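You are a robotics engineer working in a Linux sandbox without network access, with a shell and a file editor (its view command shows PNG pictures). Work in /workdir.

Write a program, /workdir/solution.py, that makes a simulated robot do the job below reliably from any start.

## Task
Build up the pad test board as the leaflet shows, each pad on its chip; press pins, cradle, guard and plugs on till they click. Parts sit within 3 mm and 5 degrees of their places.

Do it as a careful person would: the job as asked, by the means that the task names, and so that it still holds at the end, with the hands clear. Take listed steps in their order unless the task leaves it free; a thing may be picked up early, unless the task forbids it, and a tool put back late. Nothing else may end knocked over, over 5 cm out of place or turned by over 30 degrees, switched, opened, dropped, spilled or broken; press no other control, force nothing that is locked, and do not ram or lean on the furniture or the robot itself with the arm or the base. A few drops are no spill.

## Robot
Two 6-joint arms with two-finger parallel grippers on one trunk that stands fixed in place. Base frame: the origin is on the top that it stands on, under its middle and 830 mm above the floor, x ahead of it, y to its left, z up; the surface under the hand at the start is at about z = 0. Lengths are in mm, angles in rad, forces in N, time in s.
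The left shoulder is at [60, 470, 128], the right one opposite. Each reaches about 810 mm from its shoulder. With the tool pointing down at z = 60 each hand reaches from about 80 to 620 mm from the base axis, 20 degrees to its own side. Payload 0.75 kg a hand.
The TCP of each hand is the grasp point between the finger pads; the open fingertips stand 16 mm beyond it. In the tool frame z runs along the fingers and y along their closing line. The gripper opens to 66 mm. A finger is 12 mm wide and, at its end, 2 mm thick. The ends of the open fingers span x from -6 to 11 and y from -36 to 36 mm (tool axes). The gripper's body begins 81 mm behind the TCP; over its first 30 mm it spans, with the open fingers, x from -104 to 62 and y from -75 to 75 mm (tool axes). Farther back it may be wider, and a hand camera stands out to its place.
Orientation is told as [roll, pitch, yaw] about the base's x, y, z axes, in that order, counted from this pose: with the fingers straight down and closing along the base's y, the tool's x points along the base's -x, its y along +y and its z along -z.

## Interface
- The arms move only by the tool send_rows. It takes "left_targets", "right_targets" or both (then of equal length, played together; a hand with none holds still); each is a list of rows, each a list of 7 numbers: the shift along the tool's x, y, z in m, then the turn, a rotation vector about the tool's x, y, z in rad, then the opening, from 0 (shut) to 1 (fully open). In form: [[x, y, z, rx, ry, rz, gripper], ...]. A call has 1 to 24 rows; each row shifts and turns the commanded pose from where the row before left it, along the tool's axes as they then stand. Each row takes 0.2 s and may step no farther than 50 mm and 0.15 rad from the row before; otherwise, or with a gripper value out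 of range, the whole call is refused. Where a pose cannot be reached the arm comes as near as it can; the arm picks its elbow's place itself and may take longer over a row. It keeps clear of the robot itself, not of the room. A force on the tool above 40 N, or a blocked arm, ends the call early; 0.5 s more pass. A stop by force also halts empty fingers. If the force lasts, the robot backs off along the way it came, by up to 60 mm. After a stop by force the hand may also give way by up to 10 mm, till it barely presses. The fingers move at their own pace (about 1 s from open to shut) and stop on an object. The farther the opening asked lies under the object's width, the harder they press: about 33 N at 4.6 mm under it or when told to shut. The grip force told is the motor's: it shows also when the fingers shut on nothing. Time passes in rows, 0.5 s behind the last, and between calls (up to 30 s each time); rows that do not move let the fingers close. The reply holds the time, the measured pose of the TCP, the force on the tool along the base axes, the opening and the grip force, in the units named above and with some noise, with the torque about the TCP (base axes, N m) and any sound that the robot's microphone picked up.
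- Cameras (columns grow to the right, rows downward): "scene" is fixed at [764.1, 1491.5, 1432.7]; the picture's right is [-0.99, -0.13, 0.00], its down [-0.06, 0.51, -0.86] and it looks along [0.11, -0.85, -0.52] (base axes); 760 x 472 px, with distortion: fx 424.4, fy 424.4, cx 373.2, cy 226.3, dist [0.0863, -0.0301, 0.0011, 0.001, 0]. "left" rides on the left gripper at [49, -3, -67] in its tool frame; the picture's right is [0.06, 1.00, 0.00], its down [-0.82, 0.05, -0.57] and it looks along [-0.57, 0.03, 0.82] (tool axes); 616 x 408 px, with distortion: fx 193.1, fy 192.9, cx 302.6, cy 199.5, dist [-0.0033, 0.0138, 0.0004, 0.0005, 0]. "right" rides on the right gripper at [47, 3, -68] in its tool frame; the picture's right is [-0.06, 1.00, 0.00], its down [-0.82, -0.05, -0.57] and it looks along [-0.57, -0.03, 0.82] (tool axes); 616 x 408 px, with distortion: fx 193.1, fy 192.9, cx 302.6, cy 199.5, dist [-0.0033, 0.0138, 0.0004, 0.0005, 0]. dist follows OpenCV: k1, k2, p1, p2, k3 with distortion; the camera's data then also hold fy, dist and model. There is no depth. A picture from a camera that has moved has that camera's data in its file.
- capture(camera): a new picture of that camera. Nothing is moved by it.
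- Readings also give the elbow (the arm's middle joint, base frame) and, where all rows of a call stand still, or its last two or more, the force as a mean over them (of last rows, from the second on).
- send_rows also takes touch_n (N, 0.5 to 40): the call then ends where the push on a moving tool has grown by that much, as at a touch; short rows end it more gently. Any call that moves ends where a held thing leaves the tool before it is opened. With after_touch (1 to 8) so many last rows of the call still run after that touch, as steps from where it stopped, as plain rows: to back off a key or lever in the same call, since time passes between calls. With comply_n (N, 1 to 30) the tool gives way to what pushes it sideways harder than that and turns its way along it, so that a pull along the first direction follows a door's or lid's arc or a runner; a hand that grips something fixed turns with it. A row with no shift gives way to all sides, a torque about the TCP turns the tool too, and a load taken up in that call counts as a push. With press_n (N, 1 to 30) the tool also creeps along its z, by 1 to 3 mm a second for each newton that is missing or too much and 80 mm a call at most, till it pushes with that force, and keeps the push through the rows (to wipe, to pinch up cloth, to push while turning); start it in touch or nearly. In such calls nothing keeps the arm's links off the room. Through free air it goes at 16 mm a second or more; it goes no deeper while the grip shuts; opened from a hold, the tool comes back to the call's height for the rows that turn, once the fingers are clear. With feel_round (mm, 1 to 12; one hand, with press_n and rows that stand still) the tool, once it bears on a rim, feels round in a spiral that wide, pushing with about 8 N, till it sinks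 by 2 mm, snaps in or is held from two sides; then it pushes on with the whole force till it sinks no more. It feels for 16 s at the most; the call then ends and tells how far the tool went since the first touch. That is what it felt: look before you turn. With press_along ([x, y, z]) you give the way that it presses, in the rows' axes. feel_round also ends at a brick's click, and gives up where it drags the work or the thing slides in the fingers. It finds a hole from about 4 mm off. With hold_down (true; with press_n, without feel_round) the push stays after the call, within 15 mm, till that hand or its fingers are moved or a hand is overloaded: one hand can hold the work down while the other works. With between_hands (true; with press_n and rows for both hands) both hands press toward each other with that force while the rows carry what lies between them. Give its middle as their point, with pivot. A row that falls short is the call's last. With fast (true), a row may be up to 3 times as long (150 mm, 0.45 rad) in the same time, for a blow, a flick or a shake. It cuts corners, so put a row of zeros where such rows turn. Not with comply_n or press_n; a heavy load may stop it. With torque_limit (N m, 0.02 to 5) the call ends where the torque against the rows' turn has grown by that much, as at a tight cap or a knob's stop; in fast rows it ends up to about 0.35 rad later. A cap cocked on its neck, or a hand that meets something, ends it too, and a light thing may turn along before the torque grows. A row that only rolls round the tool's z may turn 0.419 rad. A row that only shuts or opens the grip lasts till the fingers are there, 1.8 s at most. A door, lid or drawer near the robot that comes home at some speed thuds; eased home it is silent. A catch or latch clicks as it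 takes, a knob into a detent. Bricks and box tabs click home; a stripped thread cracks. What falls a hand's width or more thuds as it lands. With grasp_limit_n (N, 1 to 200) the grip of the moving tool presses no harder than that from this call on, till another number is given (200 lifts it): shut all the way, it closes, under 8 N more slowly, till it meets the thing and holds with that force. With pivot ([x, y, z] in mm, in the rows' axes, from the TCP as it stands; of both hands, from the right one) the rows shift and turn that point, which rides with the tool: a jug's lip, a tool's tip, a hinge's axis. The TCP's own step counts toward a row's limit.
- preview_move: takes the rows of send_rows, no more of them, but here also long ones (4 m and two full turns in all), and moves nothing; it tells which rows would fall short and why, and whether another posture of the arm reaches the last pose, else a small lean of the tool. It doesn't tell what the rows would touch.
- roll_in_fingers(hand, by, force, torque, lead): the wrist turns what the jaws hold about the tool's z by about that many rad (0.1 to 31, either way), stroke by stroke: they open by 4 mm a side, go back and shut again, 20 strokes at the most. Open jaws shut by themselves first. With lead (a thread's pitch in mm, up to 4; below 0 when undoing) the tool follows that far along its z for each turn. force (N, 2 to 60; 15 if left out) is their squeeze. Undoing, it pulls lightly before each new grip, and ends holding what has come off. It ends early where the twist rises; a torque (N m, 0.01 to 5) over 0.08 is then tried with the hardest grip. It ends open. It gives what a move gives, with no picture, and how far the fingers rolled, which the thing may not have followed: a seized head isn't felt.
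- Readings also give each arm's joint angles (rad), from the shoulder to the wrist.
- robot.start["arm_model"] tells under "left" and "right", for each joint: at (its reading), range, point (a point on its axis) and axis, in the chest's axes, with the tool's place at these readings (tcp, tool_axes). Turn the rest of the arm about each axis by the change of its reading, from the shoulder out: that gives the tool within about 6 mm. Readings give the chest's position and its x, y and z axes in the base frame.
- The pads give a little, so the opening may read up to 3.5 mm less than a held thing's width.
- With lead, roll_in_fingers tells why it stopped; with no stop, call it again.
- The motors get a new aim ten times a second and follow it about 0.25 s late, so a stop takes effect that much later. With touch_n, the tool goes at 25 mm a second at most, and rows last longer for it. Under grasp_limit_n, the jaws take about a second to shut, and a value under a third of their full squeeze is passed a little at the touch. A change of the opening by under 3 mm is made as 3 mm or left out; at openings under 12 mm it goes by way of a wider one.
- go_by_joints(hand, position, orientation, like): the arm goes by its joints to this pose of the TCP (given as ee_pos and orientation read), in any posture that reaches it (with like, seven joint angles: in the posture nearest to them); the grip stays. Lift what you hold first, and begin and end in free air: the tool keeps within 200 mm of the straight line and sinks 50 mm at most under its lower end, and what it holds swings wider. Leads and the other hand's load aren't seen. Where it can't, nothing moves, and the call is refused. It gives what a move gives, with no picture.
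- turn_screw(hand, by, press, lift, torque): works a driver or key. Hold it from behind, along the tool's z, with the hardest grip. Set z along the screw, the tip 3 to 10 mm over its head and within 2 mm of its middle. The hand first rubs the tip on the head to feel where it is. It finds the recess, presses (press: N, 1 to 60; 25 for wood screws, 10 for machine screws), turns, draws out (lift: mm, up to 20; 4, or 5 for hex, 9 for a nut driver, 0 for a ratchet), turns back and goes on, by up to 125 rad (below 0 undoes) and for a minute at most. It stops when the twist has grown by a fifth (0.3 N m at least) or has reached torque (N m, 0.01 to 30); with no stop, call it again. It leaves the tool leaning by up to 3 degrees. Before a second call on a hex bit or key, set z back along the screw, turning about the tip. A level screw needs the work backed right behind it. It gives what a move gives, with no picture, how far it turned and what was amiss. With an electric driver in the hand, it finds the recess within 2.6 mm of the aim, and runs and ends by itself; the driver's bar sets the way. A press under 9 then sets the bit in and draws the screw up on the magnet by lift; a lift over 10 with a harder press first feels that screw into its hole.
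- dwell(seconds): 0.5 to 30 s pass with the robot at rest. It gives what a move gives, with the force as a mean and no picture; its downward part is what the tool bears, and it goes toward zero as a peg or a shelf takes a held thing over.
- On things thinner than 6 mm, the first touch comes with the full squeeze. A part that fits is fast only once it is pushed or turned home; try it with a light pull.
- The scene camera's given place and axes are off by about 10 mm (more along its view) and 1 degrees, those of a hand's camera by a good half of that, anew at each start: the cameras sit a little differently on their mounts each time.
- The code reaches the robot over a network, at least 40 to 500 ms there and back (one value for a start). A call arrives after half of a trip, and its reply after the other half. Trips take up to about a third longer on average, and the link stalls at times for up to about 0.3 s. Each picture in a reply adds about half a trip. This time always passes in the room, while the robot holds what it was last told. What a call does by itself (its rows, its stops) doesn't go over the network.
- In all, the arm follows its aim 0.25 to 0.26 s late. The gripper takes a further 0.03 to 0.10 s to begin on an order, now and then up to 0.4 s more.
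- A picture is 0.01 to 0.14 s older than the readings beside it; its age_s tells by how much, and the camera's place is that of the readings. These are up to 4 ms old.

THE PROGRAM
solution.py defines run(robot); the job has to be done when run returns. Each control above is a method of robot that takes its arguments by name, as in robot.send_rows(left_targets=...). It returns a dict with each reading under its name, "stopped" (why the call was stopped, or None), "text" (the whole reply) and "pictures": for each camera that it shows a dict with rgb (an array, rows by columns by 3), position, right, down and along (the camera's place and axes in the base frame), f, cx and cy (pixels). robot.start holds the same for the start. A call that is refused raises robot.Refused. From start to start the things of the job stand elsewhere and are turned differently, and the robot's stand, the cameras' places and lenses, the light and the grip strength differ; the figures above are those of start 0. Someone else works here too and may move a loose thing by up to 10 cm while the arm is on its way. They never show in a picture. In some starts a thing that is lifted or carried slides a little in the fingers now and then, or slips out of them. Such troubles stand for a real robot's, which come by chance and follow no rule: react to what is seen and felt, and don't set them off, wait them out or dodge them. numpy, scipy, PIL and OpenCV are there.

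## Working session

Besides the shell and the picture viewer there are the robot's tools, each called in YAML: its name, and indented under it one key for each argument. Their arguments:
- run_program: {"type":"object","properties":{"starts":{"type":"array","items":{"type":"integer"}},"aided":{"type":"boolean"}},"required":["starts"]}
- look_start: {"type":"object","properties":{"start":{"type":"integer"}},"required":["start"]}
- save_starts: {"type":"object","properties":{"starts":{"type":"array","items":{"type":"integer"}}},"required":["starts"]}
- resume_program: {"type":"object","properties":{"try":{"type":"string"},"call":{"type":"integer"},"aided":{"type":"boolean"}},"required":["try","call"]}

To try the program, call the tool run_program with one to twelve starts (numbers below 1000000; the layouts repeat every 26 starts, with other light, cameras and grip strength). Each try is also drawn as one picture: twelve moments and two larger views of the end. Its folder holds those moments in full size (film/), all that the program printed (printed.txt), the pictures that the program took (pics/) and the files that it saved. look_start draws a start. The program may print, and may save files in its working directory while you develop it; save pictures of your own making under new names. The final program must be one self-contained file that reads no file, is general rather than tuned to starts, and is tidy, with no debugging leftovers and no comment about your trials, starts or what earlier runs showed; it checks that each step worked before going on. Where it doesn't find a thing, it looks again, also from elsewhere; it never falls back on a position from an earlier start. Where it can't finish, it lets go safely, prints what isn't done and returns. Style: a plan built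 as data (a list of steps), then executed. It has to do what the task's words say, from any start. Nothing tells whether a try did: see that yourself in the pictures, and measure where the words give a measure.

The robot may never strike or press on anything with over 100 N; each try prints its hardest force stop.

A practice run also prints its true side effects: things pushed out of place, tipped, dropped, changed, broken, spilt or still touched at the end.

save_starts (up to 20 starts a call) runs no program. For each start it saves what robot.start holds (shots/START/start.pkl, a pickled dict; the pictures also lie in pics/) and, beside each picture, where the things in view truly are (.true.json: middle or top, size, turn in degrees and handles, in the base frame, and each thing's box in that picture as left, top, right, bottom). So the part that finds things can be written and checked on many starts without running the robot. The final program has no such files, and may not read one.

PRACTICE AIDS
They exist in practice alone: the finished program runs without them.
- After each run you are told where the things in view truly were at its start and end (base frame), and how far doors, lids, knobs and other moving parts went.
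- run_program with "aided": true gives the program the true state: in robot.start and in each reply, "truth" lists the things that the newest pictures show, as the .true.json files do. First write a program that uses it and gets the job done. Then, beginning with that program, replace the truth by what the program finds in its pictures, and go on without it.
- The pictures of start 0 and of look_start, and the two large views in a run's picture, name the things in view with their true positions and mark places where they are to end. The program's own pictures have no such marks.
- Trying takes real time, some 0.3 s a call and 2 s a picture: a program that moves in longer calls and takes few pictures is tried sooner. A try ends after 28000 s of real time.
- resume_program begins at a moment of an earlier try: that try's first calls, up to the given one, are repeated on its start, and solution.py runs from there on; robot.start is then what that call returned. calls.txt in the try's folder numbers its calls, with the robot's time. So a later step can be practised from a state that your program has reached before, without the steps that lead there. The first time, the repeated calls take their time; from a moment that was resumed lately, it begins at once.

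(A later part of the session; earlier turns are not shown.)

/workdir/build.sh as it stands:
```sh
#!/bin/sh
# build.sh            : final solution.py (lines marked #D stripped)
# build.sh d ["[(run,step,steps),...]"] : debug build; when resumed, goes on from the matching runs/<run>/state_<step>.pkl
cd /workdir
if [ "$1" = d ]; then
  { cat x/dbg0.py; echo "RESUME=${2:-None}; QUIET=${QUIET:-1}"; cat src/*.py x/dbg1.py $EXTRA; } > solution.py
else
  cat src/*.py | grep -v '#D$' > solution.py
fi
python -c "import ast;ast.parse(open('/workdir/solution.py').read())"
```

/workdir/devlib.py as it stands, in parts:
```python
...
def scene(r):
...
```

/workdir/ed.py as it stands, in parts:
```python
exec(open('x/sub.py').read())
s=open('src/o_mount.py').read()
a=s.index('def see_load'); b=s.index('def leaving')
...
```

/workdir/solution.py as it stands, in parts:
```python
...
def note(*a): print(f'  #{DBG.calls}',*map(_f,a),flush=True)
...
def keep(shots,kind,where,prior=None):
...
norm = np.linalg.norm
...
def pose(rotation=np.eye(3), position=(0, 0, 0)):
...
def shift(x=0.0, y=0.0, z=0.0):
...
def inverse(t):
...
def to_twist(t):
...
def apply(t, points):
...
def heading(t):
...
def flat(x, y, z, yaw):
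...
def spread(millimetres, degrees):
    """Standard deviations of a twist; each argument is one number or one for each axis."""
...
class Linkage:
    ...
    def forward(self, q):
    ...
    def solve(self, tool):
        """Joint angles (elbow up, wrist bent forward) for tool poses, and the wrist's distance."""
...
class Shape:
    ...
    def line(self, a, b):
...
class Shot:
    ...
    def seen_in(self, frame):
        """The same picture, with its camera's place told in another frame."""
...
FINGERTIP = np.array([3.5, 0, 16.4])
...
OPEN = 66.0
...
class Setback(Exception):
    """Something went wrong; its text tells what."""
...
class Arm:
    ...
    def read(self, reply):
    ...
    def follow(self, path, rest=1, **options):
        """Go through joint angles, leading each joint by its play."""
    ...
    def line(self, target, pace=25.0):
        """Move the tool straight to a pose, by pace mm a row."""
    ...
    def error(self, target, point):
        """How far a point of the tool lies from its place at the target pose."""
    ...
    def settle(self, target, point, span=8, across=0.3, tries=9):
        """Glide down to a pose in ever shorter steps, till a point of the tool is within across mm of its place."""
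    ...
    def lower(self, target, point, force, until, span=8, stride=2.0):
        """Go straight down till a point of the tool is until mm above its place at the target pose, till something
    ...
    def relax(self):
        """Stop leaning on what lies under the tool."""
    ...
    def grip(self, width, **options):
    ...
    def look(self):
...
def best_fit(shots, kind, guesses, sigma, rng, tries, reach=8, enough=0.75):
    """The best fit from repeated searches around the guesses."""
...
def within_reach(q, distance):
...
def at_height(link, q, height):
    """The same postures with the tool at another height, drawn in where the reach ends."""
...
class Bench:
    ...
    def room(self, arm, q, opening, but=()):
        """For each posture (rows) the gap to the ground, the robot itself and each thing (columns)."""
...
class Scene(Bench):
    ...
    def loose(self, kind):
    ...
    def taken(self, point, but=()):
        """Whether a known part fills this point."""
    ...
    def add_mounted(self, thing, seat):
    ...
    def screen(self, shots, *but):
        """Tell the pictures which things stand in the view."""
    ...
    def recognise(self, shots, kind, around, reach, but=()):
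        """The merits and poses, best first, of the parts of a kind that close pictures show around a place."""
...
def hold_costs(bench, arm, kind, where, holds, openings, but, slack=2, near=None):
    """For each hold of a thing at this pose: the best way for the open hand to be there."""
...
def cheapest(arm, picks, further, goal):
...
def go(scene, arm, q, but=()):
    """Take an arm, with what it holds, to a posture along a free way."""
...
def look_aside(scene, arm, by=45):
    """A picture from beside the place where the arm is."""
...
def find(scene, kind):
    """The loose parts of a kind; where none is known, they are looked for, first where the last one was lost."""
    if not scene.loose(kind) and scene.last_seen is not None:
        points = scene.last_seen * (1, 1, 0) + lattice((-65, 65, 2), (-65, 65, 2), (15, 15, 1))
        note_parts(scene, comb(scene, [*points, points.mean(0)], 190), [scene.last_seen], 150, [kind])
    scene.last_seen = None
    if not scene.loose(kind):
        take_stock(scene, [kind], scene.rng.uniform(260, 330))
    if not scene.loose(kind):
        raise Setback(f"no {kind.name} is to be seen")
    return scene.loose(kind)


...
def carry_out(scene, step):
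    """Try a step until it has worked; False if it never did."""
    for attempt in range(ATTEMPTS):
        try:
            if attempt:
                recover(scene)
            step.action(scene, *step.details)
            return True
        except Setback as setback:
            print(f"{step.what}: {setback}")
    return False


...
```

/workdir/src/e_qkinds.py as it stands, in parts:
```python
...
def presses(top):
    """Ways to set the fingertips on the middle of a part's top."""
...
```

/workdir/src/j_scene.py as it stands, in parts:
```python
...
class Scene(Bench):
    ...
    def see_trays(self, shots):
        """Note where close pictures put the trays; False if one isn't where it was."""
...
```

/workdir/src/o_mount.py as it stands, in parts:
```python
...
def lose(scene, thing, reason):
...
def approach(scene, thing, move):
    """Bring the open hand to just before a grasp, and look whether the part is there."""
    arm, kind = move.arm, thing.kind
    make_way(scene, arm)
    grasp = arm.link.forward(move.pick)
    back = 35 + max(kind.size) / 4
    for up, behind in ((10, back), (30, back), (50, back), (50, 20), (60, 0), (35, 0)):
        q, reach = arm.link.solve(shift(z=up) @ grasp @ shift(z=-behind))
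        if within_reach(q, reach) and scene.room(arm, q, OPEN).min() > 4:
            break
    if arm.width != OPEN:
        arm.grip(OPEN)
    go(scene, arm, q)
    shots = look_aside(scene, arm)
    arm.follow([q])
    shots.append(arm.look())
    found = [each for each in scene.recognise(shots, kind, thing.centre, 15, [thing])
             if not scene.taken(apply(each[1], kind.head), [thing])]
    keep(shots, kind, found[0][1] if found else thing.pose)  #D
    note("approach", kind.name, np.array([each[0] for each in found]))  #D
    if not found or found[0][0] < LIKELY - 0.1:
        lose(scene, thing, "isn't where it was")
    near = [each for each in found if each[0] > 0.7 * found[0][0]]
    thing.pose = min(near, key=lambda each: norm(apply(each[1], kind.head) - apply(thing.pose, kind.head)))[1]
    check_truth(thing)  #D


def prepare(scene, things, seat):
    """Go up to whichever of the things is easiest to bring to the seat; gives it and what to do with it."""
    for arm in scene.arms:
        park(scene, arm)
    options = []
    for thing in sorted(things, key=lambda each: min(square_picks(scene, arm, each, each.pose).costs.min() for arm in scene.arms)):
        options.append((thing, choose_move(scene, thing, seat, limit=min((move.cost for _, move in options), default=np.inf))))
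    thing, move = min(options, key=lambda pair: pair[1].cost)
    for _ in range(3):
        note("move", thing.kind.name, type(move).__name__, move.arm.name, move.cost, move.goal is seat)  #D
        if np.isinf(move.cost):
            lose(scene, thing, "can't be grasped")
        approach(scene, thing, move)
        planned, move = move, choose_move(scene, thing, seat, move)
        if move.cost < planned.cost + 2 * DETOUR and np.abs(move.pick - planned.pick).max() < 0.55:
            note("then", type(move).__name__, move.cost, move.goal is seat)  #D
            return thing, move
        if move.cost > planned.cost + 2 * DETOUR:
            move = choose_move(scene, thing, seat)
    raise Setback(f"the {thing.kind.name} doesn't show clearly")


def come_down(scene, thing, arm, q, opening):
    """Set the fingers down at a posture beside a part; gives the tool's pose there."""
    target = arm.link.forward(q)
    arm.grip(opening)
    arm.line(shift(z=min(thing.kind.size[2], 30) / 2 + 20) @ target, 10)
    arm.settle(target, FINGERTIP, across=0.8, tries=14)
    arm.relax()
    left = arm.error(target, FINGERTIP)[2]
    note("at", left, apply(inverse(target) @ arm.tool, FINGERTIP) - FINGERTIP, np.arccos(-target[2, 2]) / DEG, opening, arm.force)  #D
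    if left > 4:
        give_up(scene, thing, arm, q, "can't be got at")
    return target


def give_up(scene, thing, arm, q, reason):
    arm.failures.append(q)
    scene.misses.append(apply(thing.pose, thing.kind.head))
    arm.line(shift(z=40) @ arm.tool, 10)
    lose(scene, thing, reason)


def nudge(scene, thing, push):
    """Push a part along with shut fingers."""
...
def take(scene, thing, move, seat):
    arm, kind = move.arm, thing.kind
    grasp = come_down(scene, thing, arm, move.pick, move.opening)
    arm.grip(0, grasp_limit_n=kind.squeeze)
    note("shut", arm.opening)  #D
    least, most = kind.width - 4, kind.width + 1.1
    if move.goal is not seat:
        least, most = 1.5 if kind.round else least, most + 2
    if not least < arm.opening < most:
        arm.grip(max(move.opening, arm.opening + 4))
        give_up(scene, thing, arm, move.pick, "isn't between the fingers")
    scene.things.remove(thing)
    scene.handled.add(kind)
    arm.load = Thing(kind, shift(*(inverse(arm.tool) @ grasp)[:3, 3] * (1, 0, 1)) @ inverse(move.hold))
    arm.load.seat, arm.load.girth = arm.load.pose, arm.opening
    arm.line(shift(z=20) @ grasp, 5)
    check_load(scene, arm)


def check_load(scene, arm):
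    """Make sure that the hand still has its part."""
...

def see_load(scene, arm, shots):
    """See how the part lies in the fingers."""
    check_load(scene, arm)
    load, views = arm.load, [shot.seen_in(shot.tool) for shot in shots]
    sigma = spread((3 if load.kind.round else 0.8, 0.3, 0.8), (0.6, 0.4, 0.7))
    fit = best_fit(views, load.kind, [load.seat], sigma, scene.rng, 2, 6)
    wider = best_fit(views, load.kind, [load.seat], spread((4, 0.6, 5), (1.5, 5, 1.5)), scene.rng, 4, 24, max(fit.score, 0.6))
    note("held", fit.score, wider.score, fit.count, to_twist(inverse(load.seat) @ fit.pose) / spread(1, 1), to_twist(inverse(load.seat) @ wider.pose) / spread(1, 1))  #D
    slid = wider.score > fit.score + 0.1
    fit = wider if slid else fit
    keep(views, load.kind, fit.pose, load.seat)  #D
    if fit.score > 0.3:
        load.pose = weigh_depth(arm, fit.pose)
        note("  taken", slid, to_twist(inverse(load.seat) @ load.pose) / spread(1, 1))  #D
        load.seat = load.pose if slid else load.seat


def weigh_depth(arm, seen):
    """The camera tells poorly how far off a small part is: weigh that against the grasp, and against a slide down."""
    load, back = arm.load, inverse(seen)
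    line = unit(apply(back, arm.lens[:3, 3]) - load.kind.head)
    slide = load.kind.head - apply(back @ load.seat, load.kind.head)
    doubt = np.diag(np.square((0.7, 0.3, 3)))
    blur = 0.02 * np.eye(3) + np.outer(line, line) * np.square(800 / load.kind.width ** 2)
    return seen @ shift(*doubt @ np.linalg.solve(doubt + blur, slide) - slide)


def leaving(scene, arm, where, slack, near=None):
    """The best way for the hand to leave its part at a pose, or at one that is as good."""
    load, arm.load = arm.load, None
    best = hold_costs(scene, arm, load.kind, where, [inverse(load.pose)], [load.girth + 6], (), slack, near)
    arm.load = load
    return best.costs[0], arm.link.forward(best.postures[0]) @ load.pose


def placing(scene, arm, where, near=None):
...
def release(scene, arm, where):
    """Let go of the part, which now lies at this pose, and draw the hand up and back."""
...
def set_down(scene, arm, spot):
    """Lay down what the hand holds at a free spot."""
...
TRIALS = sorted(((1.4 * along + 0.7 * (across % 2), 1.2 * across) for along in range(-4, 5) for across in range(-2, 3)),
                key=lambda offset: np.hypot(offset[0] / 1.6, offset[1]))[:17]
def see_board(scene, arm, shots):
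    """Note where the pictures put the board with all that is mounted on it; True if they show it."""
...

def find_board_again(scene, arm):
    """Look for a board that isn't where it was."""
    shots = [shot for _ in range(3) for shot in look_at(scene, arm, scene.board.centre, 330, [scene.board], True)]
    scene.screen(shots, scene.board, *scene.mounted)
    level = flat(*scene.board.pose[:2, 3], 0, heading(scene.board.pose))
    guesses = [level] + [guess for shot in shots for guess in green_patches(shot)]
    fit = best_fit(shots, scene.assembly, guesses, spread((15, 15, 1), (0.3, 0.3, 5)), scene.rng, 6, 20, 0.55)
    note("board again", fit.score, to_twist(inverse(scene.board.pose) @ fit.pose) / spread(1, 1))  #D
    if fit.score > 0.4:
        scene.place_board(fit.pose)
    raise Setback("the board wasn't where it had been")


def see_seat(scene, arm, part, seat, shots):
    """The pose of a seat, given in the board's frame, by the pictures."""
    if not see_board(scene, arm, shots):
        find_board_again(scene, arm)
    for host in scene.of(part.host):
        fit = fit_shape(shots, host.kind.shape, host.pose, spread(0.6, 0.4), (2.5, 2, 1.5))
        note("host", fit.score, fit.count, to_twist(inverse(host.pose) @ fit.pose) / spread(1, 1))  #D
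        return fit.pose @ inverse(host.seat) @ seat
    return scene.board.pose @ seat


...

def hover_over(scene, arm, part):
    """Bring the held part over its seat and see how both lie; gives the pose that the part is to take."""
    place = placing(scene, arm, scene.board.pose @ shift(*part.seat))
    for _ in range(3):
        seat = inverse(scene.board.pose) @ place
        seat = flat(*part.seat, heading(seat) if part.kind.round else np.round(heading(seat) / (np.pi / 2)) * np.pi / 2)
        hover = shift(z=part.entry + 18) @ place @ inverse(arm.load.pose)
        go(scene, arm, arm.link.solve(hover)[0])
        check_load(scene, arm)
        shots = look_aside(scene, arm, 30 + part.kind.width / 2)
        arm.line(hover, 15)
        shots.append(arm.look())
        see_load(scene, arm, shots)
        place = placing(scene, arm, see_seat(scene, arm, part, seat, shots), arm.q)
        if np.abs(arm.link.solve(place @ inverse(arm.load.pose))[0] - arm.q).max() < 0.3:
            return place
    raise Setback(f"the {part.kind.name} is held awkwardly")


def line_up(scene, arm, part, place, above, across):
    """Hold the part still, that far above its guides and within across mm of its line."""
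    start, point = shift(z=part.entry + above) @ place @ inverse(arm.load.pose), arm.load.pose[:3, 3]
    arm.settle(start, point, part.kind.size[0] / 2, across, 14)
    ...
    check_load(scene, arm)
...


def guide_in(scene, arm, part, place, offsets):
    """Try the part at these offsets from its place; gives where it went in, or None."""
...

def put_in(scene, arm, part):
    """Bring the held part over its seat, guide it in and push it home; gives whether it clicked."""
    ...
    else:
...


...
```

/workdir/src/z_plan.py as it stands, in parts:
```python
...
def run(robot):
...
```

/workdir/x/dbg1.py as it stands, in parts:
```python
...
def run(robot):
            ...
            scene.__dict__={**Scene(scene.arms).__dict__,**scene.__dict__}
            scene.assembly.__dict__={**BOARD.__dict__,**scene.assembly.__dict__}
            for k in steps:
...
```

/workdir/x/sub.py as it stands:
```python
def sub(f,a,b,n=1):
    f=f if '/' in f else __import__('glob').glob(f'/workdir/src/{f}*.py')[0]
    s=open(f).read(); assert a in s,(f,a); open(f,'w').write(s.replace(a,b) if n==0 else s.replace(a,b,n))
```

```bash
cd /workdir; cat > /tmp/e1.py <<'EOF'
exec(open('x/sub.py').read())
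f='o_mount'
sub(f,'''    found = [each for each in scene.recognise(shots, kind, thing.centre, 15, [thing])
             if not scene.taken(apply(each[1], kind.head), [thing])]
''','''    scene.unsure |= not scene.see_trays(shots)
    found = [each for each in scene.recognise(shots, kind, thing.centre, 15, [thing])
             if not scene.taken(kind, each[1], [thing])]
''')
sub(f,'''        if np.isinf(move.cost):
            lose(scene, thing, "can't be grasped")
''','''        if np.isinf(move.cost):
            scene.snags = []
            lose(scene, thing, "can't be grasped")
''')
sub(f,'''    if left > 4:
        give_up(scene, thing, arm, q, "can't be got at")
    return target


def give_up(scene, thing, arm, q, reason):
    arm.failures.append(q)
    scene.misses.append(apply(thing.pose, thing.kind.head))
    arm.line(shift(z=40) @ arm.tool, 10)
    lose(scene, thing, reason)
''','''    if left > 4:
        scene.snags.append(apply(target, FINGERTIP))
        back_off(arm, q)
        raise Setback(f"the fingers catch on something beside the {thing.kind.name}")
    return target


def back_off(arm, q):
    """Rise from a grasp that has failed, and prefer other postures from now on."""
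    arm.failures.append(q)
    arm.line(shift(z=40) @ arm.tool, 10)
''')
sub(f,'''        give_up(scene, thing, arm, move.pick, "isn't between the fingers")
    scene.things.remove(thing)
    scene.handled.add(kind)
''','''        scene.misses.append(apply(thing.pose, kind.head))
        back_off(arm, move.pick)
        lose(scene, thing, "isn't between the fingers")
    scene.things.remove(thing)
    scene.handled[kind] = inverse(scene.board.pose) @ seat
''')
s=open('src/o_mount.py').read()
a=s.index('def see_load'); b=s.index('def weigh_depth')
s=s[:a]+'''def see_load(scene, arm, shots):
    """See how the part lies in the fingers: as it was grasped, unless it has clearly slid."""
    check_load(scene, arm)
    load, kind, views = arm.load, arm.load.kind, [shot.seen_in(shot.tool) for shot in shots]
    sigma = spread((3 if kind.round else 0.8, 0.3, 0.8), (0.6, 0.4, 0.7))
    fit = best_fit(views, kind, [load.seat], sigma, scene.rng, 2, 6)
    guesses = [load.pose] + [load.seat @ shift(z=-drop) for drop in range(0, min(kind.size), 5)]
    slid = best_fit(views, kind, guesses, spread((2.5, 0.3, 5), (1, 3, 1)), scene.rng, 2, 20, max(fit.score, 0.6))
    note("held", fit.score, slid.score, fit.count, to_twist(inverse(load.seat) @ fit.pose) / spread(1, 1), to_twist(inverse(load.seat) @ slid.pose) / spread(1, 1))  #D
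    fit = slid if slid.score > fit.score + (0.15 if kind.size[2] > 10 else 0.3) else fit
    keep(views, load.kind, fit.pose, load.seat)  #D
    if fit.score > 0.3:
        load.pose = weigh_depth(arm, fit.pose)
        note("  taken", "SLID" * (fit is slid), to_twist(inverse(load.seat) @ load.pose) / spread(1, 1))  #D


'''+s[b:]
s=s.replace("[inverse(load.pose)], [load.girth + 6], ()","[inverse(load.pose)], load.girth + 6, ()")
a=s.index('def find_board_again'); b=s.index('def see_seat')
s=s[:a]+s[b:]
s=s.replace('''        find_board_again(scene, arm)
''','''        scene.unsure = True
        raise Setback("the board isn't where it was")
''')
a=s.index('def hover_over'); b=s.index('def line_up')
s=s[:a]+'''def seat_for(scene, part, where):
    """The part's seat in the board's frame, turned as nearly like that pose as it may be."""
    yaw = heading(inverse(scene.board.pose) @ where)
    return flat(*part.seat, yaw if part.kind.round else np.round(yaw / (np.pi / 2)) * np.pi / 2)


def hover_over(scene, arm, part):
    """Bring the held part over its seat and see how both lie; gives the pose that the part is to take."""
    def hover():
        return arm.link.solve(shift(z=part.entry + 18) @ place @ inverse(arm.load.pose))[0]

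    place = placing(scene, arm, scene.board.pose @ shift(*part.seat))
    for _ in range(3):
        go(scene, arm, at_height(arm.link, hover(), arm.link.forward(hover())[2, 3] + 20))
        shots = look_aside(scene, arm, 30 + part.kind.width / 2) or [arm.look()]
        see_load(scene, arm, shots)
        place = placing(scene, arm, place, hover())
        go(scene, arm, hover())
        shots.append(arm.look())
        see_load(scene, arm, shots)
        place = placing(scene, arm, see_seat(scene, arm, part, seat_for(scene, part, place), shots), arm.q)
        if np.abs(hover() - arm.q).max() < 0.3:
            return place
    raise Setback(f"the {part.kind.name} is held awkwardly")


'''+s[b:]
a=s.index('def put_in')
s=s[:a]+'''def push_home(arm, part, target, point):
    """Push down firmly till the part clicks; gives the height that is left."""
    clicks = arm.clicks
    for _ in range(3):
        left = arm.lower(target, point, 37, -6, part.kind.size[0] / 2, 1.0)
        note("pushed", left, arm.clicks - clicks, arm.force, arm.error(target, point))  #D
        arm.relax()
        if arm.clicks > clicks:
            break
    return left


def put_in(scene, arm, part):
    """Bring the held part over its seat, guide it in, push it home if it is to click, and let go."""
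    clicks = arm.clicks
    for offsets in (TRIALS[:1], TRIALS[:3], TRIALS[:7], TRIALS):
        if (place := guide_in(scene, arm, part, hover_over(scene, arm, part), offsets)) is not None:
            if part.clicks and arm.clicks == clicks:
                push_home(arm, part, place @ inverse(arm.load.pose), arm.load.pose[:3, 3])
            return release(scene, arm, place)
    raise Setback(f"the {part.kind.name} doesn't go in")


def press_on(scene, arm, part, thing):
    """Press a part that stands in its guides home with the fingertips; gives the height that is left."""
    kind, holds = thing.kind, presses(thing.kind.size[2])
    home = flat(*thing.pose[:2, 3], apply(scene.board.pose, part.seat)[2], heading(thing.pose))
    opening = 0 if kind.round else kind.width - 10
    picks = hold_costs(scene, arm, kind, home, [hold.pose for hold in holds], opening, [thing], 4)
    move = cheapest(arm, picks, [hold.cost for hold in holds], home)
    if np.isinf(move.cost):
        return np.inf
    target = arm.link.forward(move.pick)
    go(scene, arm, arm.link.solve(shift(z=part.entry + 22) @ target)[0])
    arm.grip(opening)
    arm.settle(shift(z=part.entry + 2) @ target, FINGERTIP, across=0.8)
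    arm.lower(target, FINGERTIP, 11, 2)
    left = push_home(arm, part, target, FINGERTIP)
    arm.line(shift(z=35) @ arm.tool, 8)
    return left


def see_mounted(scene, arm, part, thing):
    """Draw the hand back and see how the part lies; gives how far it is off its seat, sideways (mm) and in all
    as a share of what may be."""
    for step in (shift(z=25) @ arm.tool @ shift(z=-25), shift(z=25) @ arm.tool):
        q, reach = arm.link.solve(step)
        if within_reach(q, reach) and scene.room(arm, q, OPEN).min() > 3:
            arm.follow([q])
            break
    arm.grip(OPEN)
    shots, seat = [arm.look()] + look_aside(scene, arm), seat_for(scene, part, thing.pose)
    scene.unsure |= not see_board(scene, arm, shots)
    seat, raised = scene.board.pose @ seat, 1.5 if part.entry else 0.05
    sigma = spread((1.5, 1.5, raised), (raised, raised, 0.01 if thing.kind.round else 2))
    fit = best_fit(scene.screen(shots, thing), thing.kind, [seat], sigma, scene.rng, 3, 10, 0.6)
    keep(shots, thing.kind, fit.pose)  #D
    note("mounted", fit.score, fit.count, to_twist(inverse(seat) @ fit.pose) / spread(1, 1))  #D
    if fit.score < 0.35:
        return np.inf, np.inf
    thing.pose, error = fit.pose, to_twist(inverse(seat) @ fit.pose)
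    return norm(error[:2]), max(norm(error[:2]) / 2.2, np.abs(error / spread(2.5, (5, 5, 3.5))).max())


def fetch(scene, part):
    """Get a part into a hand so that it can be mounted, if need be by way of another spot; gives the arm."""
    for _ in range(5):
        seat = scene.board.pose @ shift(*part.seat)
        thing, move = prepare(scene, find(scene, part.kind), seat)
        if isinstance(move, Push):
            nudge(scene, thing, move)
            continue
        take(scene, thing, move, seat)
        if move.goal is seat:
            return move.arm
        set_down(scene, move.arm, move.goal)
    raise Setback(f"the {part.kind.name} can't be brought to its place")


def mount(scene, part):
    """Fetch a part, mount it on the board and make sure that it sits there."""
    arm = fetch(scene, part)
    clicks = arm.clicks
    thing = put_in(scene, arm, part)
    sideways, misfit = see_mounted(scene, arm, part, thing)
    seated = misfit < 1
    if part.clicks and arm.clicks == clicks:
        seated = sideways < 3.5 and press_on(scene, arm, part, thing) < 1 and sideways < 2
    if not seated and arm.clicks == clicks:
        raise Setback(f"the {part.kind.name} doesn't sit right")
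    scene.add_mounted(thing, shift(*part.seat))
'''
open('src/o_mount.py','w').write(s)
sub('n_stock','''    if not scene.loose(kind):
        raise Setback(f"no {kind.name} is to be seen")''','''    if not scene.loose(kind):
        scene.misses = []
        raise Setback(f"no {kind.name} is to be seen")''')
sub('z_plan','''        except Setback as setback:
            print(f"{step.what}: {setback}")''','''        except Exception as trouble:
            print(f"{step.what}: {trouble}")
            isinstance(trouble, Setback) or print(traceback.format_exc())  #D''')
sub('x/dbg1.py',"            scene.assembly.__dict__=","            if isinstance(scene.handled,set): scene.handled={}\n            scene.assembly.__dict__=")
EOF
python /tmp/e1.py; ./build.sh d; python -m pyflakes solution.py 2>/dev/null | head -20; grep -n "find_board_again\|give_up" src/*
```

```text
(no output)
```

```bash
cd /workdir; cat > x/names.py <<'EOF'
import sys,builtins,symtable,ast,re
src=open('/workdir/solution.py').read()
top=symtable.symtable(src,'s','exec'); G={s.get_name() for s in top.get_symbols() if s.is_assigned() or s.is_imported() or s.is_namespace()}
used=set()
def walk(t):
    for s in t.get_symbols():
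        if s.is_referenced() and s.is_global():
            used.add(s.get_name())
            if s.get_name() not in G and not hasattr(builtins,s.get_name()): print('undefined',s.get_name(),'in',t.get_name())
    for c in t.get_children(): walk(c)
walk(top)
print('unused globals',sorted(G-used))
tree=ast.parse(src)
attrs={n.attr for n in ast.walk(tree) if isinstance(n,ast.Attribute) and isinstance(n.ctx,ast.Load)}
print('unused methods',[f.name for c in tree.body if isinstance(c,ast.ClassDef) for f in c.body if isinstance(f,ast.FunctionDef) and f.name not in attrs and not f.name.startswith('__')])
print('unused attrs',{n.attr for n in ast.walk(tree) if isinstance(n,ast.Attribute) and isinstance(n.ctx,ast.Store)}-attrs)
print('long',[i+1 for i,l in enumerate(src.split('\n')) if len(l)>124])
EOF
./build.sh; python x/names.py; wc solution.py; ./build.sh d "[('049_start14',6,range(6,20)),('049_start23',10,range(10,20)),('049_start5',9,range(9,20)),('049_start9',14,range(14,20)),('049_start11',7,range(7,20))]"; grep -h "== \[14\]" runs/049_start9/printed.txt
```

```text
unused globals ['run']
unused methods []
unused attrs set()
long [652, 654, 784, 1461, 2071, 2072]
  2467  15809 123812 solution.py
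== [14] press the guard on call 1001 t=1714
```

run_program:
  starts: [0,20]
  aided: true

```text
start 0: the program ran to its end; ended at 4549 s after 2624 calls; force stops 0; side effects: none; picture: runs/050_start0/film.png
truly, at the start (base frame, mm): pad test board middle [446.0, -15.0, 22.0], turned 18.0 degrees; gap pad middle [619.0, -188.0, 19.0], turned 135.0 degrees; gap pad middle [573.0, -142.0, 18.0], turned 135.0 degrees; gap pad middle [665.0, -233.0, 20.0], turned 135.0 degrees; heat sink middle [564.0, -242.0, 23.0], turned 135.0 degrees; cooling fan middle [269.0, 30.0, 18.0], turned 14.0 degrees; cooling fan middle [45.0, 150.0, 18.0], turned 79.0 degrees; push pin middle [702.0, -262.0, 14.0], turned -96.0 degrees; push pin middle [488.0, -246.0, 14.0], turned -108.0 degrees; push pin middle [427.0, -240.0, 14.0], turned -119.0 degrees; fan cradle middle [276.0, 121.0, 20.0], turned 139.0 degrees; fan guard middle [165.0, 245.0, 16.0], turned 159.0 degrees; sensor plug middle [346.0, 126.0, 14.0], turned -121.0 degrees; test board leaflet middle [199.0, -270.0, 133.0], turned 146.0 degrees; fan board middle [190.0, 122.0, 13.0], turned 139.0 degrees; heat sink board middle [573.0, -233.0, 13.0], turned 135.0 degrees
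truly, at the end (base frame, mm): pad test board middle [446.0, -15.0, 22.0], turned 18.0 degrees; heat sink middle [442.0, -3.0, 47.0], turned -162.0 degrees; cooling fan middle [269.0, 30.0, 18.0], turned 14.0 degrees; cooling fan middle [45.0, 150.0, 18.0], turned 79.0 degrees; push pin middle [385.0, -41.0, 44.0], turned 67.0 degrees; push pin middle [702.0, -266.0, 14.0], turned -107.0 degrees; fan cradle middle [276.0, 121.0, 20.0], turned 139.0 degrees; fan guard middle [165.0, 245.0, 16.0], turned 159.0 degrees; sensor plug middle [119.0, 200.0, 14.0], turned 132.0 degrees; sensor plug middle [346.0, 126.0, 14.0], turned -121.0 degrees; sensor plug middle [199.0, 99.0, 14.0], turned 163.0 degrees; test board leaflet middle [198.0, -283.0, 133.0], turned 146.0 degrees
truly, parts that move: seventh island drawer slides from 0 (shut) to 360 (open) mm: 0 at the start, 0 to 0 on the way, 0 at the end; sixth island drawer slides from 0 (shut) to 360 (open) mm: 0 at the start, 0 to 0 on the way, 0 at the end
#2592 leaflet 0.48 572 [3.03 5.81 0 0 0 -0.18]
  #2592 way 25 [-1.34 -0.93 2.27 0.12 1.31 1.43]
  #2597 gripped 2.70 [1.5 1.7 4.7]
  #2610 set 2.70 [-4.4 -2.1 5.5] [-0.99 -5.02 -3.3]
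  #2622 leaflet 0.65 763 [-5.82 3.45 -0.01 -0.03 0 -0.13]
  #2624 ok 56s
== [19] take the hands away call 2624 t=4549
  #2624 ok 0s
not done: press the fourth pin in; press the cradle on; lay the first fan in; lay the second fan in; press the guard on; press the red plug in; press the white plug in; press the orange plug in
----------------------------------------------------------------------------------------------------------------------------------------------------------------------------------------------------------------------------------------------------------------------------------------------------------------------------------------------------------------------------------------------------------------------------------------------------------------------------------------------------------------------------------------------------------------------------------------------------------------------------------------------------------------------------------------------------------------------------------------------------------------------------------------------------------------------------------------------------------------------------------------------------------------------------------------------------------------------------------------------------------------------------------------------------------------------------------------------------------------------------------------------------------------------------------------------------------------------------------------------------------------------------------------------------------------------------------------------------------------------------------------------------------------------------------------------------------------------------------------------------------------------------------------------------------------------------------------------------------------------------------------------------------------------------------------------------------------------------------------------------------------------------------------------------------------------------------------------------------------------------------------------------------------------------------------------------------------------------------------------------------------------------------------------------------------------

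start 20: the program ran to its end; ended at 3389 s after 2341 calls; force stops 0; side effects: none; picture: runs/050_start20/film.png
truly, at the start (base frame, mm): pad test board middle [431.0, 111.0, 22.0], turned 130.0 degrees; gap pad middle [295.0, -133.0, 19.0], turned 55.0 degrees; gap pad middle [332.0, -80.0, 18.0], turned 55.0 degrees; gap pad middle [258.0, -186.0, 20.0], turned 55.0 degrees; heat sink middle [232.0, -89.0, 23.0], turned 55.0 degrees; cooling fan middle [787.0, 299.0, 18.0], turned -26.0 degrees; cooling fan middle [642.0, 334.0, 18.0], turned 45.0 degrees; push pin middle [310.0, -12.0, 14.0], turned 37.0 degrees; push pin middle [313.0, -190.0, 12.0], turned 6.0 degrees; push pin middle [292.0, -215.0, 13.0], turned -34.0 degrees; fan cradle middle [698.0, 244.0, 20.0], turned 123.0 degrees; fan guard middle [689.0, 388.0, 16.0], turned -34.0 degrees; sensor plug middle [437.0, 222.0, 7.0], turned -165.0 degrees; sensor plug middle [646.0, 102.0, 6.0], turned -93.0 degrees; test board leaflet middle [269.0, 325.0, 133.0], turned 46.0 degrees; heat sink board middle [242.0, -96.0, 13.0], turned 55.0 degrees
truly, at the end (base frame, mm): pad test board middle [430.0, 111.0, 22.0], turned 130.0 degrees; heat sink middle [421.0, 104.0, 47.0], turned 130.0 degrees; cooling fan middle [407.0, 120.0, 75.0], turned -140.0 degrees; cooling fan middle [435.0, 87.0, 75.0], turned 40.0 degrees; fan cradle middle [421.0, 104.0, 61.0], turned 130.0 degrees; fan guard middle [421.0, 104.0, 80.0], turned -50.0 degrees; test board leaflet middle [268.0, 332.0, 133.0], turned 48.0 degrees
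truly, parts that move: seventh island drawer slides from 0 (shut) to 360 (open) mm: 0 at the start, 0 to 0 on the way, 0 at the end
0 mounted 0.57 154 [0.72 -0.17 0.35 0.09 -1.01 -0]
  #2300 ok 94s
== [] lay down what is held call 2300 t=3301
  #2301 ok 1s
== [18] put the leaflet back call 2301 t=3303
  #2312 leaflet 0.72 616 [-5.32 -4.63 0 -0 0 0.07]
  #2312 way 25 [-1.87 -0.87 2.25 0.27 1.27 1.11]
  #2317 gripped 2.70 [3.5 -1.8 2.7]
  #2327 set 2.70 [4.6 -3.4 4] [-0.7 1.77 -1.99]
  #2340 leaflet 0.60 810 [-0.21 2.06 -0.01 -0.03 0 0.94]
  #2341 ok 46s
== [19] take the hands away call 2341 t=3389
  #2341 ok 0s
The board is built up.
------------------------------------------------------------------------------------------------------------------------------------------------------------------------------------------------------------------------------------------------------------------------------------------------------------------------------------------------------------------------------------------------------------------------------------------------------------------------------------------------------------------------------------------------------------------------------------------------------------------------------------------------------------------------------------------------------------------------------------------------------------------------------------------------------------------------------------------------------------------------------------------------------------------------------------------------------------------------------------------------------------------------------------------------------------------------------------------------------------------------------------------------------------------------------------------------------------------------------------------------------------------------------------------------------------------------------------------------------------------------------------------------------------------------------------------------------------------------------------------------------------------------------------------------------------------------------------------------------------------------------------------------------------------------------------------------------------------------------------------------------------------------------------------------------------------------------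----------------------------------------------------------------------------------------------------------------------------------------------------------------------------------------------------------------------------------------
```

```bash
cd /workdir; cat > sm.sh <<'EOF'
#!/bin/sh
# sm.sh run... : step times and setbacks
for r in "$@"; do for d in runs/$r*; do echo "### $d"; grep -v '^  #' $d/printed.txt | grep -v '^-----' | sed 's/^== \[\([0-9]*\)\].* call \([0-9]*\) t=.*/[\1]@\2/' | awk '/^\[/{printf "%s ",$0;next}{sub(/^[^:]*: /,""); printf "\n     ! %s\n",substr($0,1,150)}' | grep -v '^$'; echo; grep -h "STOPPED\|SLID" $d/printed.txt | cut -c1-150; done; done
EOF
chmod +x sm.sh; ./sm.sh 050
```

```text
### runs/050_start0
[0]@0 [1]@133 [2]@189 [3]@373 [4]@438 [5]@494 [6]@550 [7]@629 [8]@694 [9]@795 
     ! the pin isn't where it was
     ! the pin isn't where it was
[10]@1017 
     ! the pin can't be grasped
     ! the pin isn't where it was
     ! the pin isn't where it was
     ! the pin isn't where it was
     ! the pin isn't where it was
     ! the pin isn't where it was
     ! no pin is to be seen
     ! no pin is to be seen
     ! no pin is to be seen
     ! the pin can't be grasped
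[]@2581 [18]@2581 [19]@2624 
     ! press the fourth pin in; press the cradle on; lay the first fan in; lay the second fan in; press the guard on; press the red plug in; press the white 

  #654   taken SLID [0.65 1.08 -0.74 1.55 -0.83 -0]
  #657   taken SLID [0.47 1.94 -0.92 2.89 -0.49 0.01]
### runs/050_start20
[0]@0 [1]@130 [2]@185 [3]@370 [4]@421 [5]@465 [6]@515 [7]@576 [8]@631 [9]@712 [10]@793 [11]@1050 [12]@1118 [13]@1162 [14]@1251 [15]@1322 
     ! the red plug doesn't sit right
     ! the red plug isn't between the fingers
     ! the left arm has no free way
[16]@1959 
     ! the white plug can't be grasped
[17]@2207 []@2300 [18]@2301 [19]@2341 
     ! The board is built up.

  #818   taken SLID [4.03 2.18 -0.09 2.7 -6.16 -0]
  #821   taken SLID [4.48 2.24 0.06 2.85 -7 -0.02]
  #853   taken SLID [4.29 2.4 -0 3 -6.59 -0.02]
  #907   taken SLID [1.92 -2.61 -0.04 -2.96 -3.99 0]
```

```bash
cd /workdir; ls -la --time-style=full-iso runs/050_start0/state_{0,7,10,end}.pkl runs/050_start20/state_{0,7,end}.pkl | cut -c25-; grep -h " ok \| FAILED" runs/050_start0/printed.txt | awk '{printf "%s ",$3}'; echo;  grep -h " ok \| FAILED" runs/050_start20/printed.txt | awk '{printf "%s ",$3}'; echo; awk '/== \[2\]/,/== \[3\]/' runs/050_start0/printed.txt | grep -i "pin\|closer" | cut -c1-150;  awk '/== \[9\]/,/== \[18\]/' runs/050_start0/printed.txt | grep -v "over \[" | cut -c1-150 | head -150
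```

```text
 110999 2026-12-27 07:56:26.953197222 +0000 runs/050_start0/state_0.pkl
 236522 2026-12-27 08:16:16.871974068 +0000 runs/050_start0/state_10.pkl
 234371 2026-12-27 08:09:25.655273653 +0000 runs/050_start0/state_7.pkl
 235621 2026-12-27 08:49:11.534568224 +0000 runs/050_start0/state_end.pkl
 110977 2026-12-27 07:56:26.632420593 +0000 runs/050_start20/state_0.pkl
 234579 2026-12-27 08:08:29.565093914 +0000 runs/050_start20/state_7.pkl
 414539 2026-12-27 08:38:02.102539989 +0000 runs/050_start20/state_end.pkl
170s 80s 311s 52s 49s 46s 71s 67s 96s 248s 1919s 0s 56s 0s 
163s 84s 304s 41s 41s 41s 49s 58s 77s 82s 246s 61s 34s 84s 65s 637s 289s 94s 1s 46s 0s 
  #300  closer 0.67
  #306  closer 0.67
  #306 pink pad [0.75 0.43 0.19 0]
  #306   truth pink pad [577 -138 18] err [4.05 3.73 0.34] tilt 1 
  #306 pin [0.79 0.56 0.52 0.4 0.3 0.28 0.25 0.23]
  #314  closer 0.81
  #320  closer 0.50
  #326  closer 0.68
  #332  closer 0.14
  #339  closer 0.01
  #346  closer 0.64
  #352  closer 0.68
  #352   truth pin [433 -238 14] err [5.7 2.38 -0.38] tilt 112 
  #352   truth pin [494 -242 12] err [5.58 3.58 -1.83] tilt 84 
  #352   truth pin [569 -345 33] err [6.08 3.81 0.6] tilt 4 
  #361  closer 0.52
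  #367  closer 0.55
  #373  closer 0.47
== [9] press the third pin in call 795 t=1272
  #797 move pin Move right 9.19 False
  #805 approach pin [0.11 0.11 0.09]
press the third pin in: the pin isn't where it was
  #821 pin [0.58 0.35 0.34 0.34 0.32 0.3]
  #827  closer 0.70
  #833  closer 0.67
  #839  closer 0.74
  #845  closer 0.67
  #851  closer 0.67
  #857  closer 0.68
  #857   truth pin [495 -242 12] err [4.81 3.46 -2.16] tilt 83 
  #859 move pin Move right 11.95 False
  #867 approach pin [0.22 0.2 0.16 0.15]
press the third pin in: the pin isn't where it was
  #883 pin [0.64 0.41 0.33 0.3 0.28 0.25]
  #889  closer 0.68
  #895  closer 0.66
  #901  closer 0.67
  #907  closer 0.66
  #913  closer 0.31
  #913   truth pin [496 -242 14] err [5.57 3.13 -0.41] tilt 82 
  #915 move pin Move right 9.62 False
  #923 approach pin [0.5 0.34 0.24 0.16]
  #923   truth pin [496 -242 14] err [5.64 2.93 0.5] tilt 82 
  #923 then Move 8.95 False
  #940 at 0.43 [0.01 0.35 -0.59] 26.41 19.95 [3.2 1.6 -0.4]
  #941 shut 12.20
  #954 move pin Move right 0.63 True
  #962 approach pin [0.49 0.14 0]
  #962   truth pin [298 -164 5.36] err [4.98 2.73 -0.64] tilt 85 
  #962 then Move 0.69 True
  #973 at 1.66 [0.69 1.31 -1.6] 40.07 25 [4.7 -1.6 4.6]
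  #974 shut 12.60
  #980 held 0.47 0.56 58 [2.62 0.12 -1.61 -0.09 0.08 0] [3.99 -0.85 0.61 -1.36 -7.26 -0.01]
  #980   taken  [0.08 0.21 -0.77 -0.09 0.08 0]
  #983 held 0.50 0.58 116 [3.74 0.02 -1.93 -0.23 0.15 0] [4.33 -0.88 0.59 -1.44 -7.53 -0.01]
  #983   taken  [0.08 0.17 -0.74 -0.23 0.15 0]
  #983 board 0.71 386 [0.31 0.08 -0.47 -0.1 -0.1 -0.32]
  #1002 in [0 0] 2.92 [0.24 0 2.92]
  #1007 TEXT right heard: snap
  #1007 pushed -0.92 1 [8.5 9 15] [0.29 -0.13 -0.92]
  #1017 board 0.69 469 [-0.15 -0.34 0.09 -0.13 -0.17 0.06]
  #1017 mounted 0.77 159 [1.9 -0.79 -0.7 0.01 -2.23 0]
  #1017 ok 248s
== [10] press the fourth pin in call 1017 t=1608
  #1121 pin [0.42 0.29 0.24 0.21 0.21]
  #1128  closer 0.43
  #1137  closer 0.11
  #1144  closer 0.09
  #1153  closer 0.13
  #1159  closer 0.29
  #1159   truth pin [707 -261 15] err [5.24 4.57 1.49] tilt 114 
  #1160 move pin Move left inf True
press the fourth pin in: the pin can't be grasped
  #1177 pin [0.35 0.35 0.34 0.21 0.21]
  #1183  closer 0.32
  #1189  closer 0.27
  #1195  closer 0.29
  #1201  closer 0.14
  #1207  closer 0.17
  #1319 pin [0.29 0.26 0.22 0.19 0.18]
  #1326  closer 0.49
  #1332  closer 0.16
  #1338  closer 0.30
  #1344  closer 0.21
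  #1353  closer 0.09
  #1353   truth pin [709 -260 7.73] err [7.11 6.35 -6.27] tilt 83 !!!
  #1355 move pin Move right 6.14 False
  #1363 approach pin [0.09 0.08 0.07 0.07]
press the fourth pin in: the pin isn't where it was
  #1379 pin [0.36 0.27 0.26 0.22 0.16]
  #1385  closer 0.25
  #1391  closer 0.27
  #1397  closer 0.32
  #1403  closer 0.43
  #1409  closer 0.07
  #1409   truth pin [708 -262 13] err [5.99 4.4 -0.64] tilt 113 
  #1411 move pin Move right 11.15 False
  #1419 approach pin [0.2 0.11 0.11 0.09]
press the fourth pin in: the pin isn't where it was
  #1435 pin [0.35 0.22 0.14 0.13 0.12]
  #1441  closer 0.10
  #1447  closer 0.26
  #1453  closer 0.23
  #1459  closer 0.18
  #1465  closer 0.17
  #1572 pin [0.38 0.3 0.25 0.24 0.22]
  #1578  closer 0.51
  #1584  closer 0.29
  #1590  closer 0.25
  #1596  closer 0.25
  #1602  closer 0.18
  #1602   truth pin [708 -262 12] err [6.15 4.27 -1.52] tilt 112 
  #1604 move pin Move right 11.52 False
  #1612 approach pin [0.25 0.14 0.04 0.01]
press the fourth pin in: the pin isn't where it was
  #1628 pin [0.3 0.26 0.22 0.19 0.15]
  #1634  closer 0.18
  #1640  closer 0.28
  #1646  closer 0.19
  #1652  closer 0.10
  #1658  closer 0.06
  #1761 pin [0.34 0.28 0.26 0.25 0.2]
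  #1768  closer 0.44
  #1774  closer 0.28
  #1780  closer 0.27
  #1786  closer 0.24
  #1786   truth pin [708 -262 13] err [6.25 4.13 -0.91] tilt 113 
  #1788 move pin Move right 11.35 False
  #1796 approach pin [0.24 0.09 0.08 0.07]
press the fourth pin in: the pin isn't where it was
  #1812 pin [0.39 0.26 0.18 0.17 0.13]
  #1818  closer 0.39
  #1824  closer 0.14
  #1830  closer 0.22
  #1836  closer 0.04
  #1842  closer 0.18
  #1947 pin [0.35 0.27 0.2 0.18 0.17]
  #1954  closer 0.49
  #1960  closer 0.21
  #1966  closer 0.22
  #1972  closer 0.16
  #1978  closer 0.16
  #1978   truth pin [708 -262 13] err [6.08 4.02 -0.82] tilt 113 
  #1980 move pin Move right 10.86 False
  #1988 approach pin [0.24 0.14 0.07]
press the fourth pin in: the pin isn't where it was
  #2005 pin [0.36 0.28 0.27 0.23 0.22]
  #2011  closer 0.24
  #2017  closer 0.29
  #2023  closer 0.23
  #2029  closer 0.30
  #2035  closer 0.40
  #2140 pin [0.31 0.25 0.23 0.23 0.19]
  #2146  closer 0.15
  #2152  closer 0.25
  #2160  closer 0.08
press the fourth pin in: no pin is to be seen
  #2266 pin [0.23 0.23 0.2 0.18 0.17]
  #2272  closer 0.22
  #2278  closer 0.33
  #2284  closer 0.27
  #2290  closer 0.21
  #2296  closer 0.27
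press the fourth pin in: no pin is to be seen
  #2403 pin [0.33 0.29 0.28 0.23 0.22]
  #2412  closer 0.11
  #2421  closer 0.34
  #2427  closer 0.18
```

```bash
cd /workdir; cat vv.py; cat devlib.py | head -60; Z=5 python vv.py 050_start0 805 867 1363 1419 1612 1796
```

```text
from devlib import *
# usage: vv.py run call [call...]  -> v/vv.png   (raw and fitted crops)
V=undump(glob.glob(f'runs/{sys.argv[1]}/views.pkl')[0]); T=[]
for call,kind,where,shots in V:
    if str(call) in sys.argv[2:]:
        for s in shots[-int(os.environ.get('N',1)):]:
            c=s.project(apply(where,kind.middle)); d=norm(s.camera[:3,3]-apply(where,kind.middle)); h=int(np.clip(max(kind.size)*float(os.environ.get('Z',.8))*193/d+10,30,200))
            box=(int(np.clip(c[0]-h,0,616-2*h)),int(np.clip(c[1]-h,0,408-2*h))); box=(*box,box[0]+2*h,box[1]+2*h)
            s.blockers=[]; s.rgb=(255*(s.rgb/255)**float(os.environ.get('G',1))).astype(np.uint8)
            T.append(np.vstack([cv2.resize(zoom(s.rgb,box,4,0),(330,330)),cv2.resize(draw(s,[(kind.shape,where)],330/(2*h) ,box),(330,330))]))
cv2.imwrite('v/vv.png',np.hstack(T)[...,::-1])
import glob,os
_src=open('/workdir/x/dbg0.py').read()+'RESUME=None;QUIET=0\n'+''.join(open(f).read() for f in sorted(glob.glob('/workdir/src/*.py')))+open('/workdir/x/dbg1.py').read()
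exec(compile(_src,'SRC','exec'))
import pickle
from dev import zoom,save,pics,camT
def draw(shot,items,sc=3,box=None,grid=0):
    px=[shot.project(apply(w,shot.outline(s,w)[0])) for s,w in items]
    if box is None:
        a=np.vstack(px); 
        if len(a)==0: a=np.array([[0,0],[616,408]])
        box=(max(0,int(a[:,0].min())-15),max(0,int(a[:,1].min())-15),min(616,int(a[:,0].max())+15),min(408,int(a[:,1].max())+15))
    o=zoom(shot.rgb,box,sc,grid)
    for p in px:
        for u,v in p: cv2.circle(o,(int(((u-box[0]+.5)*sc-.5)*8),int(((v-box[1]+.5)*sc-.5)*8)),8,(255,0,255),-1,cv2.LINE_AA,3)
    return o
def fit_params(make,par,free,views,reaches=(4,3,2,1.5,1.5),sigma=None,verbose=True):
    """views: list of [shot,pose]; joint fit of params and per-view poses"""
    par=dict(par)
    for reach in reaches:
        base=make(par); alts=[make({**par,k:par[k]+1e-3}) for k in free]
        J=[];O=[];W=[]; n=len(free)+6*len(views)
        for i,(shot,w) in enumerate(views):
            tc=inverse(shot.camera)@w; eye=inverse(tc)[:3,3]
            pts,tan=base.edges(eye); ok=~base.hides(eye,pts)&shot.shows(shot.pixels(apply(tc,pts)))
            px,nr=shot.normals(tc,pts[ok],tan[ok]); off,st=shot.crossings(px,nr,reach)
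            j=np.zeros((ok.sum(),n))
            for k,a in enumerate(alts):
                q=a.edges(eye)[0]
                if len(q)!=len(pts): continue
                j[:,k]=((shot.pixels(apply(tc,q[ok]))-px)*nr).sum(1)/1e-3
            for k,s in enumerate(np.eye(6)*1e-4): j[:,len(free)+6*i+k]=((shot.pixels(apply(tc@from_twist(s),pts[ok]))-px)*nr).sum(1)/1e-4
            J.append(j);O.append(off);W.append(np.clip((st-.015)/.05,0,1))
        J=np.vstack(J);O=np.concatenate(O);W=np.concatenate(W); x=np.zeros(n)
        D=np.diag(np.r_[np.ones(len(free))*.3,np.tile(1/np.square(spread(30,10) if sigma is None else sigma),len(views))])
        for s in(1,.6,.4,.3,.3):
            w=W/(1+((O-J@x)/max(s*reach,.5))**2)**2; H=J.T@(J*w[:,None])+D; x=np.linalg.solve(H,J.T@(w*O))
        for k,name in enumerate(free): par[name]+=x[k]
        for i,v in enumerate(views): v[1]=v[1]@from_twist(x[len(free)+6*i:][:6])
    sd=np.sqrt(np.diag(np.linalg.inv(H)))*.5
    if verbose: print(' '.join(f'{k}={par[k]:.2f}({sd[i]:.2f})' for i,k in enumerate(free)), 'score',(W*np.exp(-.5*((O-J@x)/.7)**2)).mean())
    return par
def unpack(d):
    s=Shot.__new__(Shot); s.__dict__.update(d); s.smooth=cv2.GaussianBlur(s.rgb.astype(np.float32),(0,0),.6); s.blockers=[]; return s
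def crop(s,P,half,size=300,gamma=.6,upright=True):
    """virtual camera aimed at P, upright"""
    C=s.camera[:3,3]; z=unit(np.array(P)-C); x=unit(np.cross(z,UP)); y=np.cross(z,x); g=np.linspace(-half,half,size)
    X=np.array(P)+g[None,:,None]*x+g[:,None,None]*y
    o=cv2.remap(s.rgb,s.project(X).astype(np.float32),None,cv2.INTER_CUBIC)
    return (255*(o/255.)**gamma).astype(np.uint8)
np.set_printoptions(linewidth=200,suppress=True,precision=2)
class _R: pass
def load(run,calibrated=True):
    d=pickle.load(open(glob.glob(f'/workdir/runs/{run}/data.pkl')[-1],'rb')); r=_R(); r.start=d['start']
    arms={h:Arm(r,h) for h in('left','right')}
    for a,(l,lens,lf) in zip(arms.values(),d['cal']):
        a.lens_fit=lf; a.lens=lf[0]
        if calibrated: a.link.__dict__.update(l); a.lens=lens
    shots=[]
    for l in d['log']:
        a=arms[l['hand']]; a.opening=l['opening']; p=dict(l['picture']); p['rgb']=cv2.imdecode(p['rgb'],1)
```

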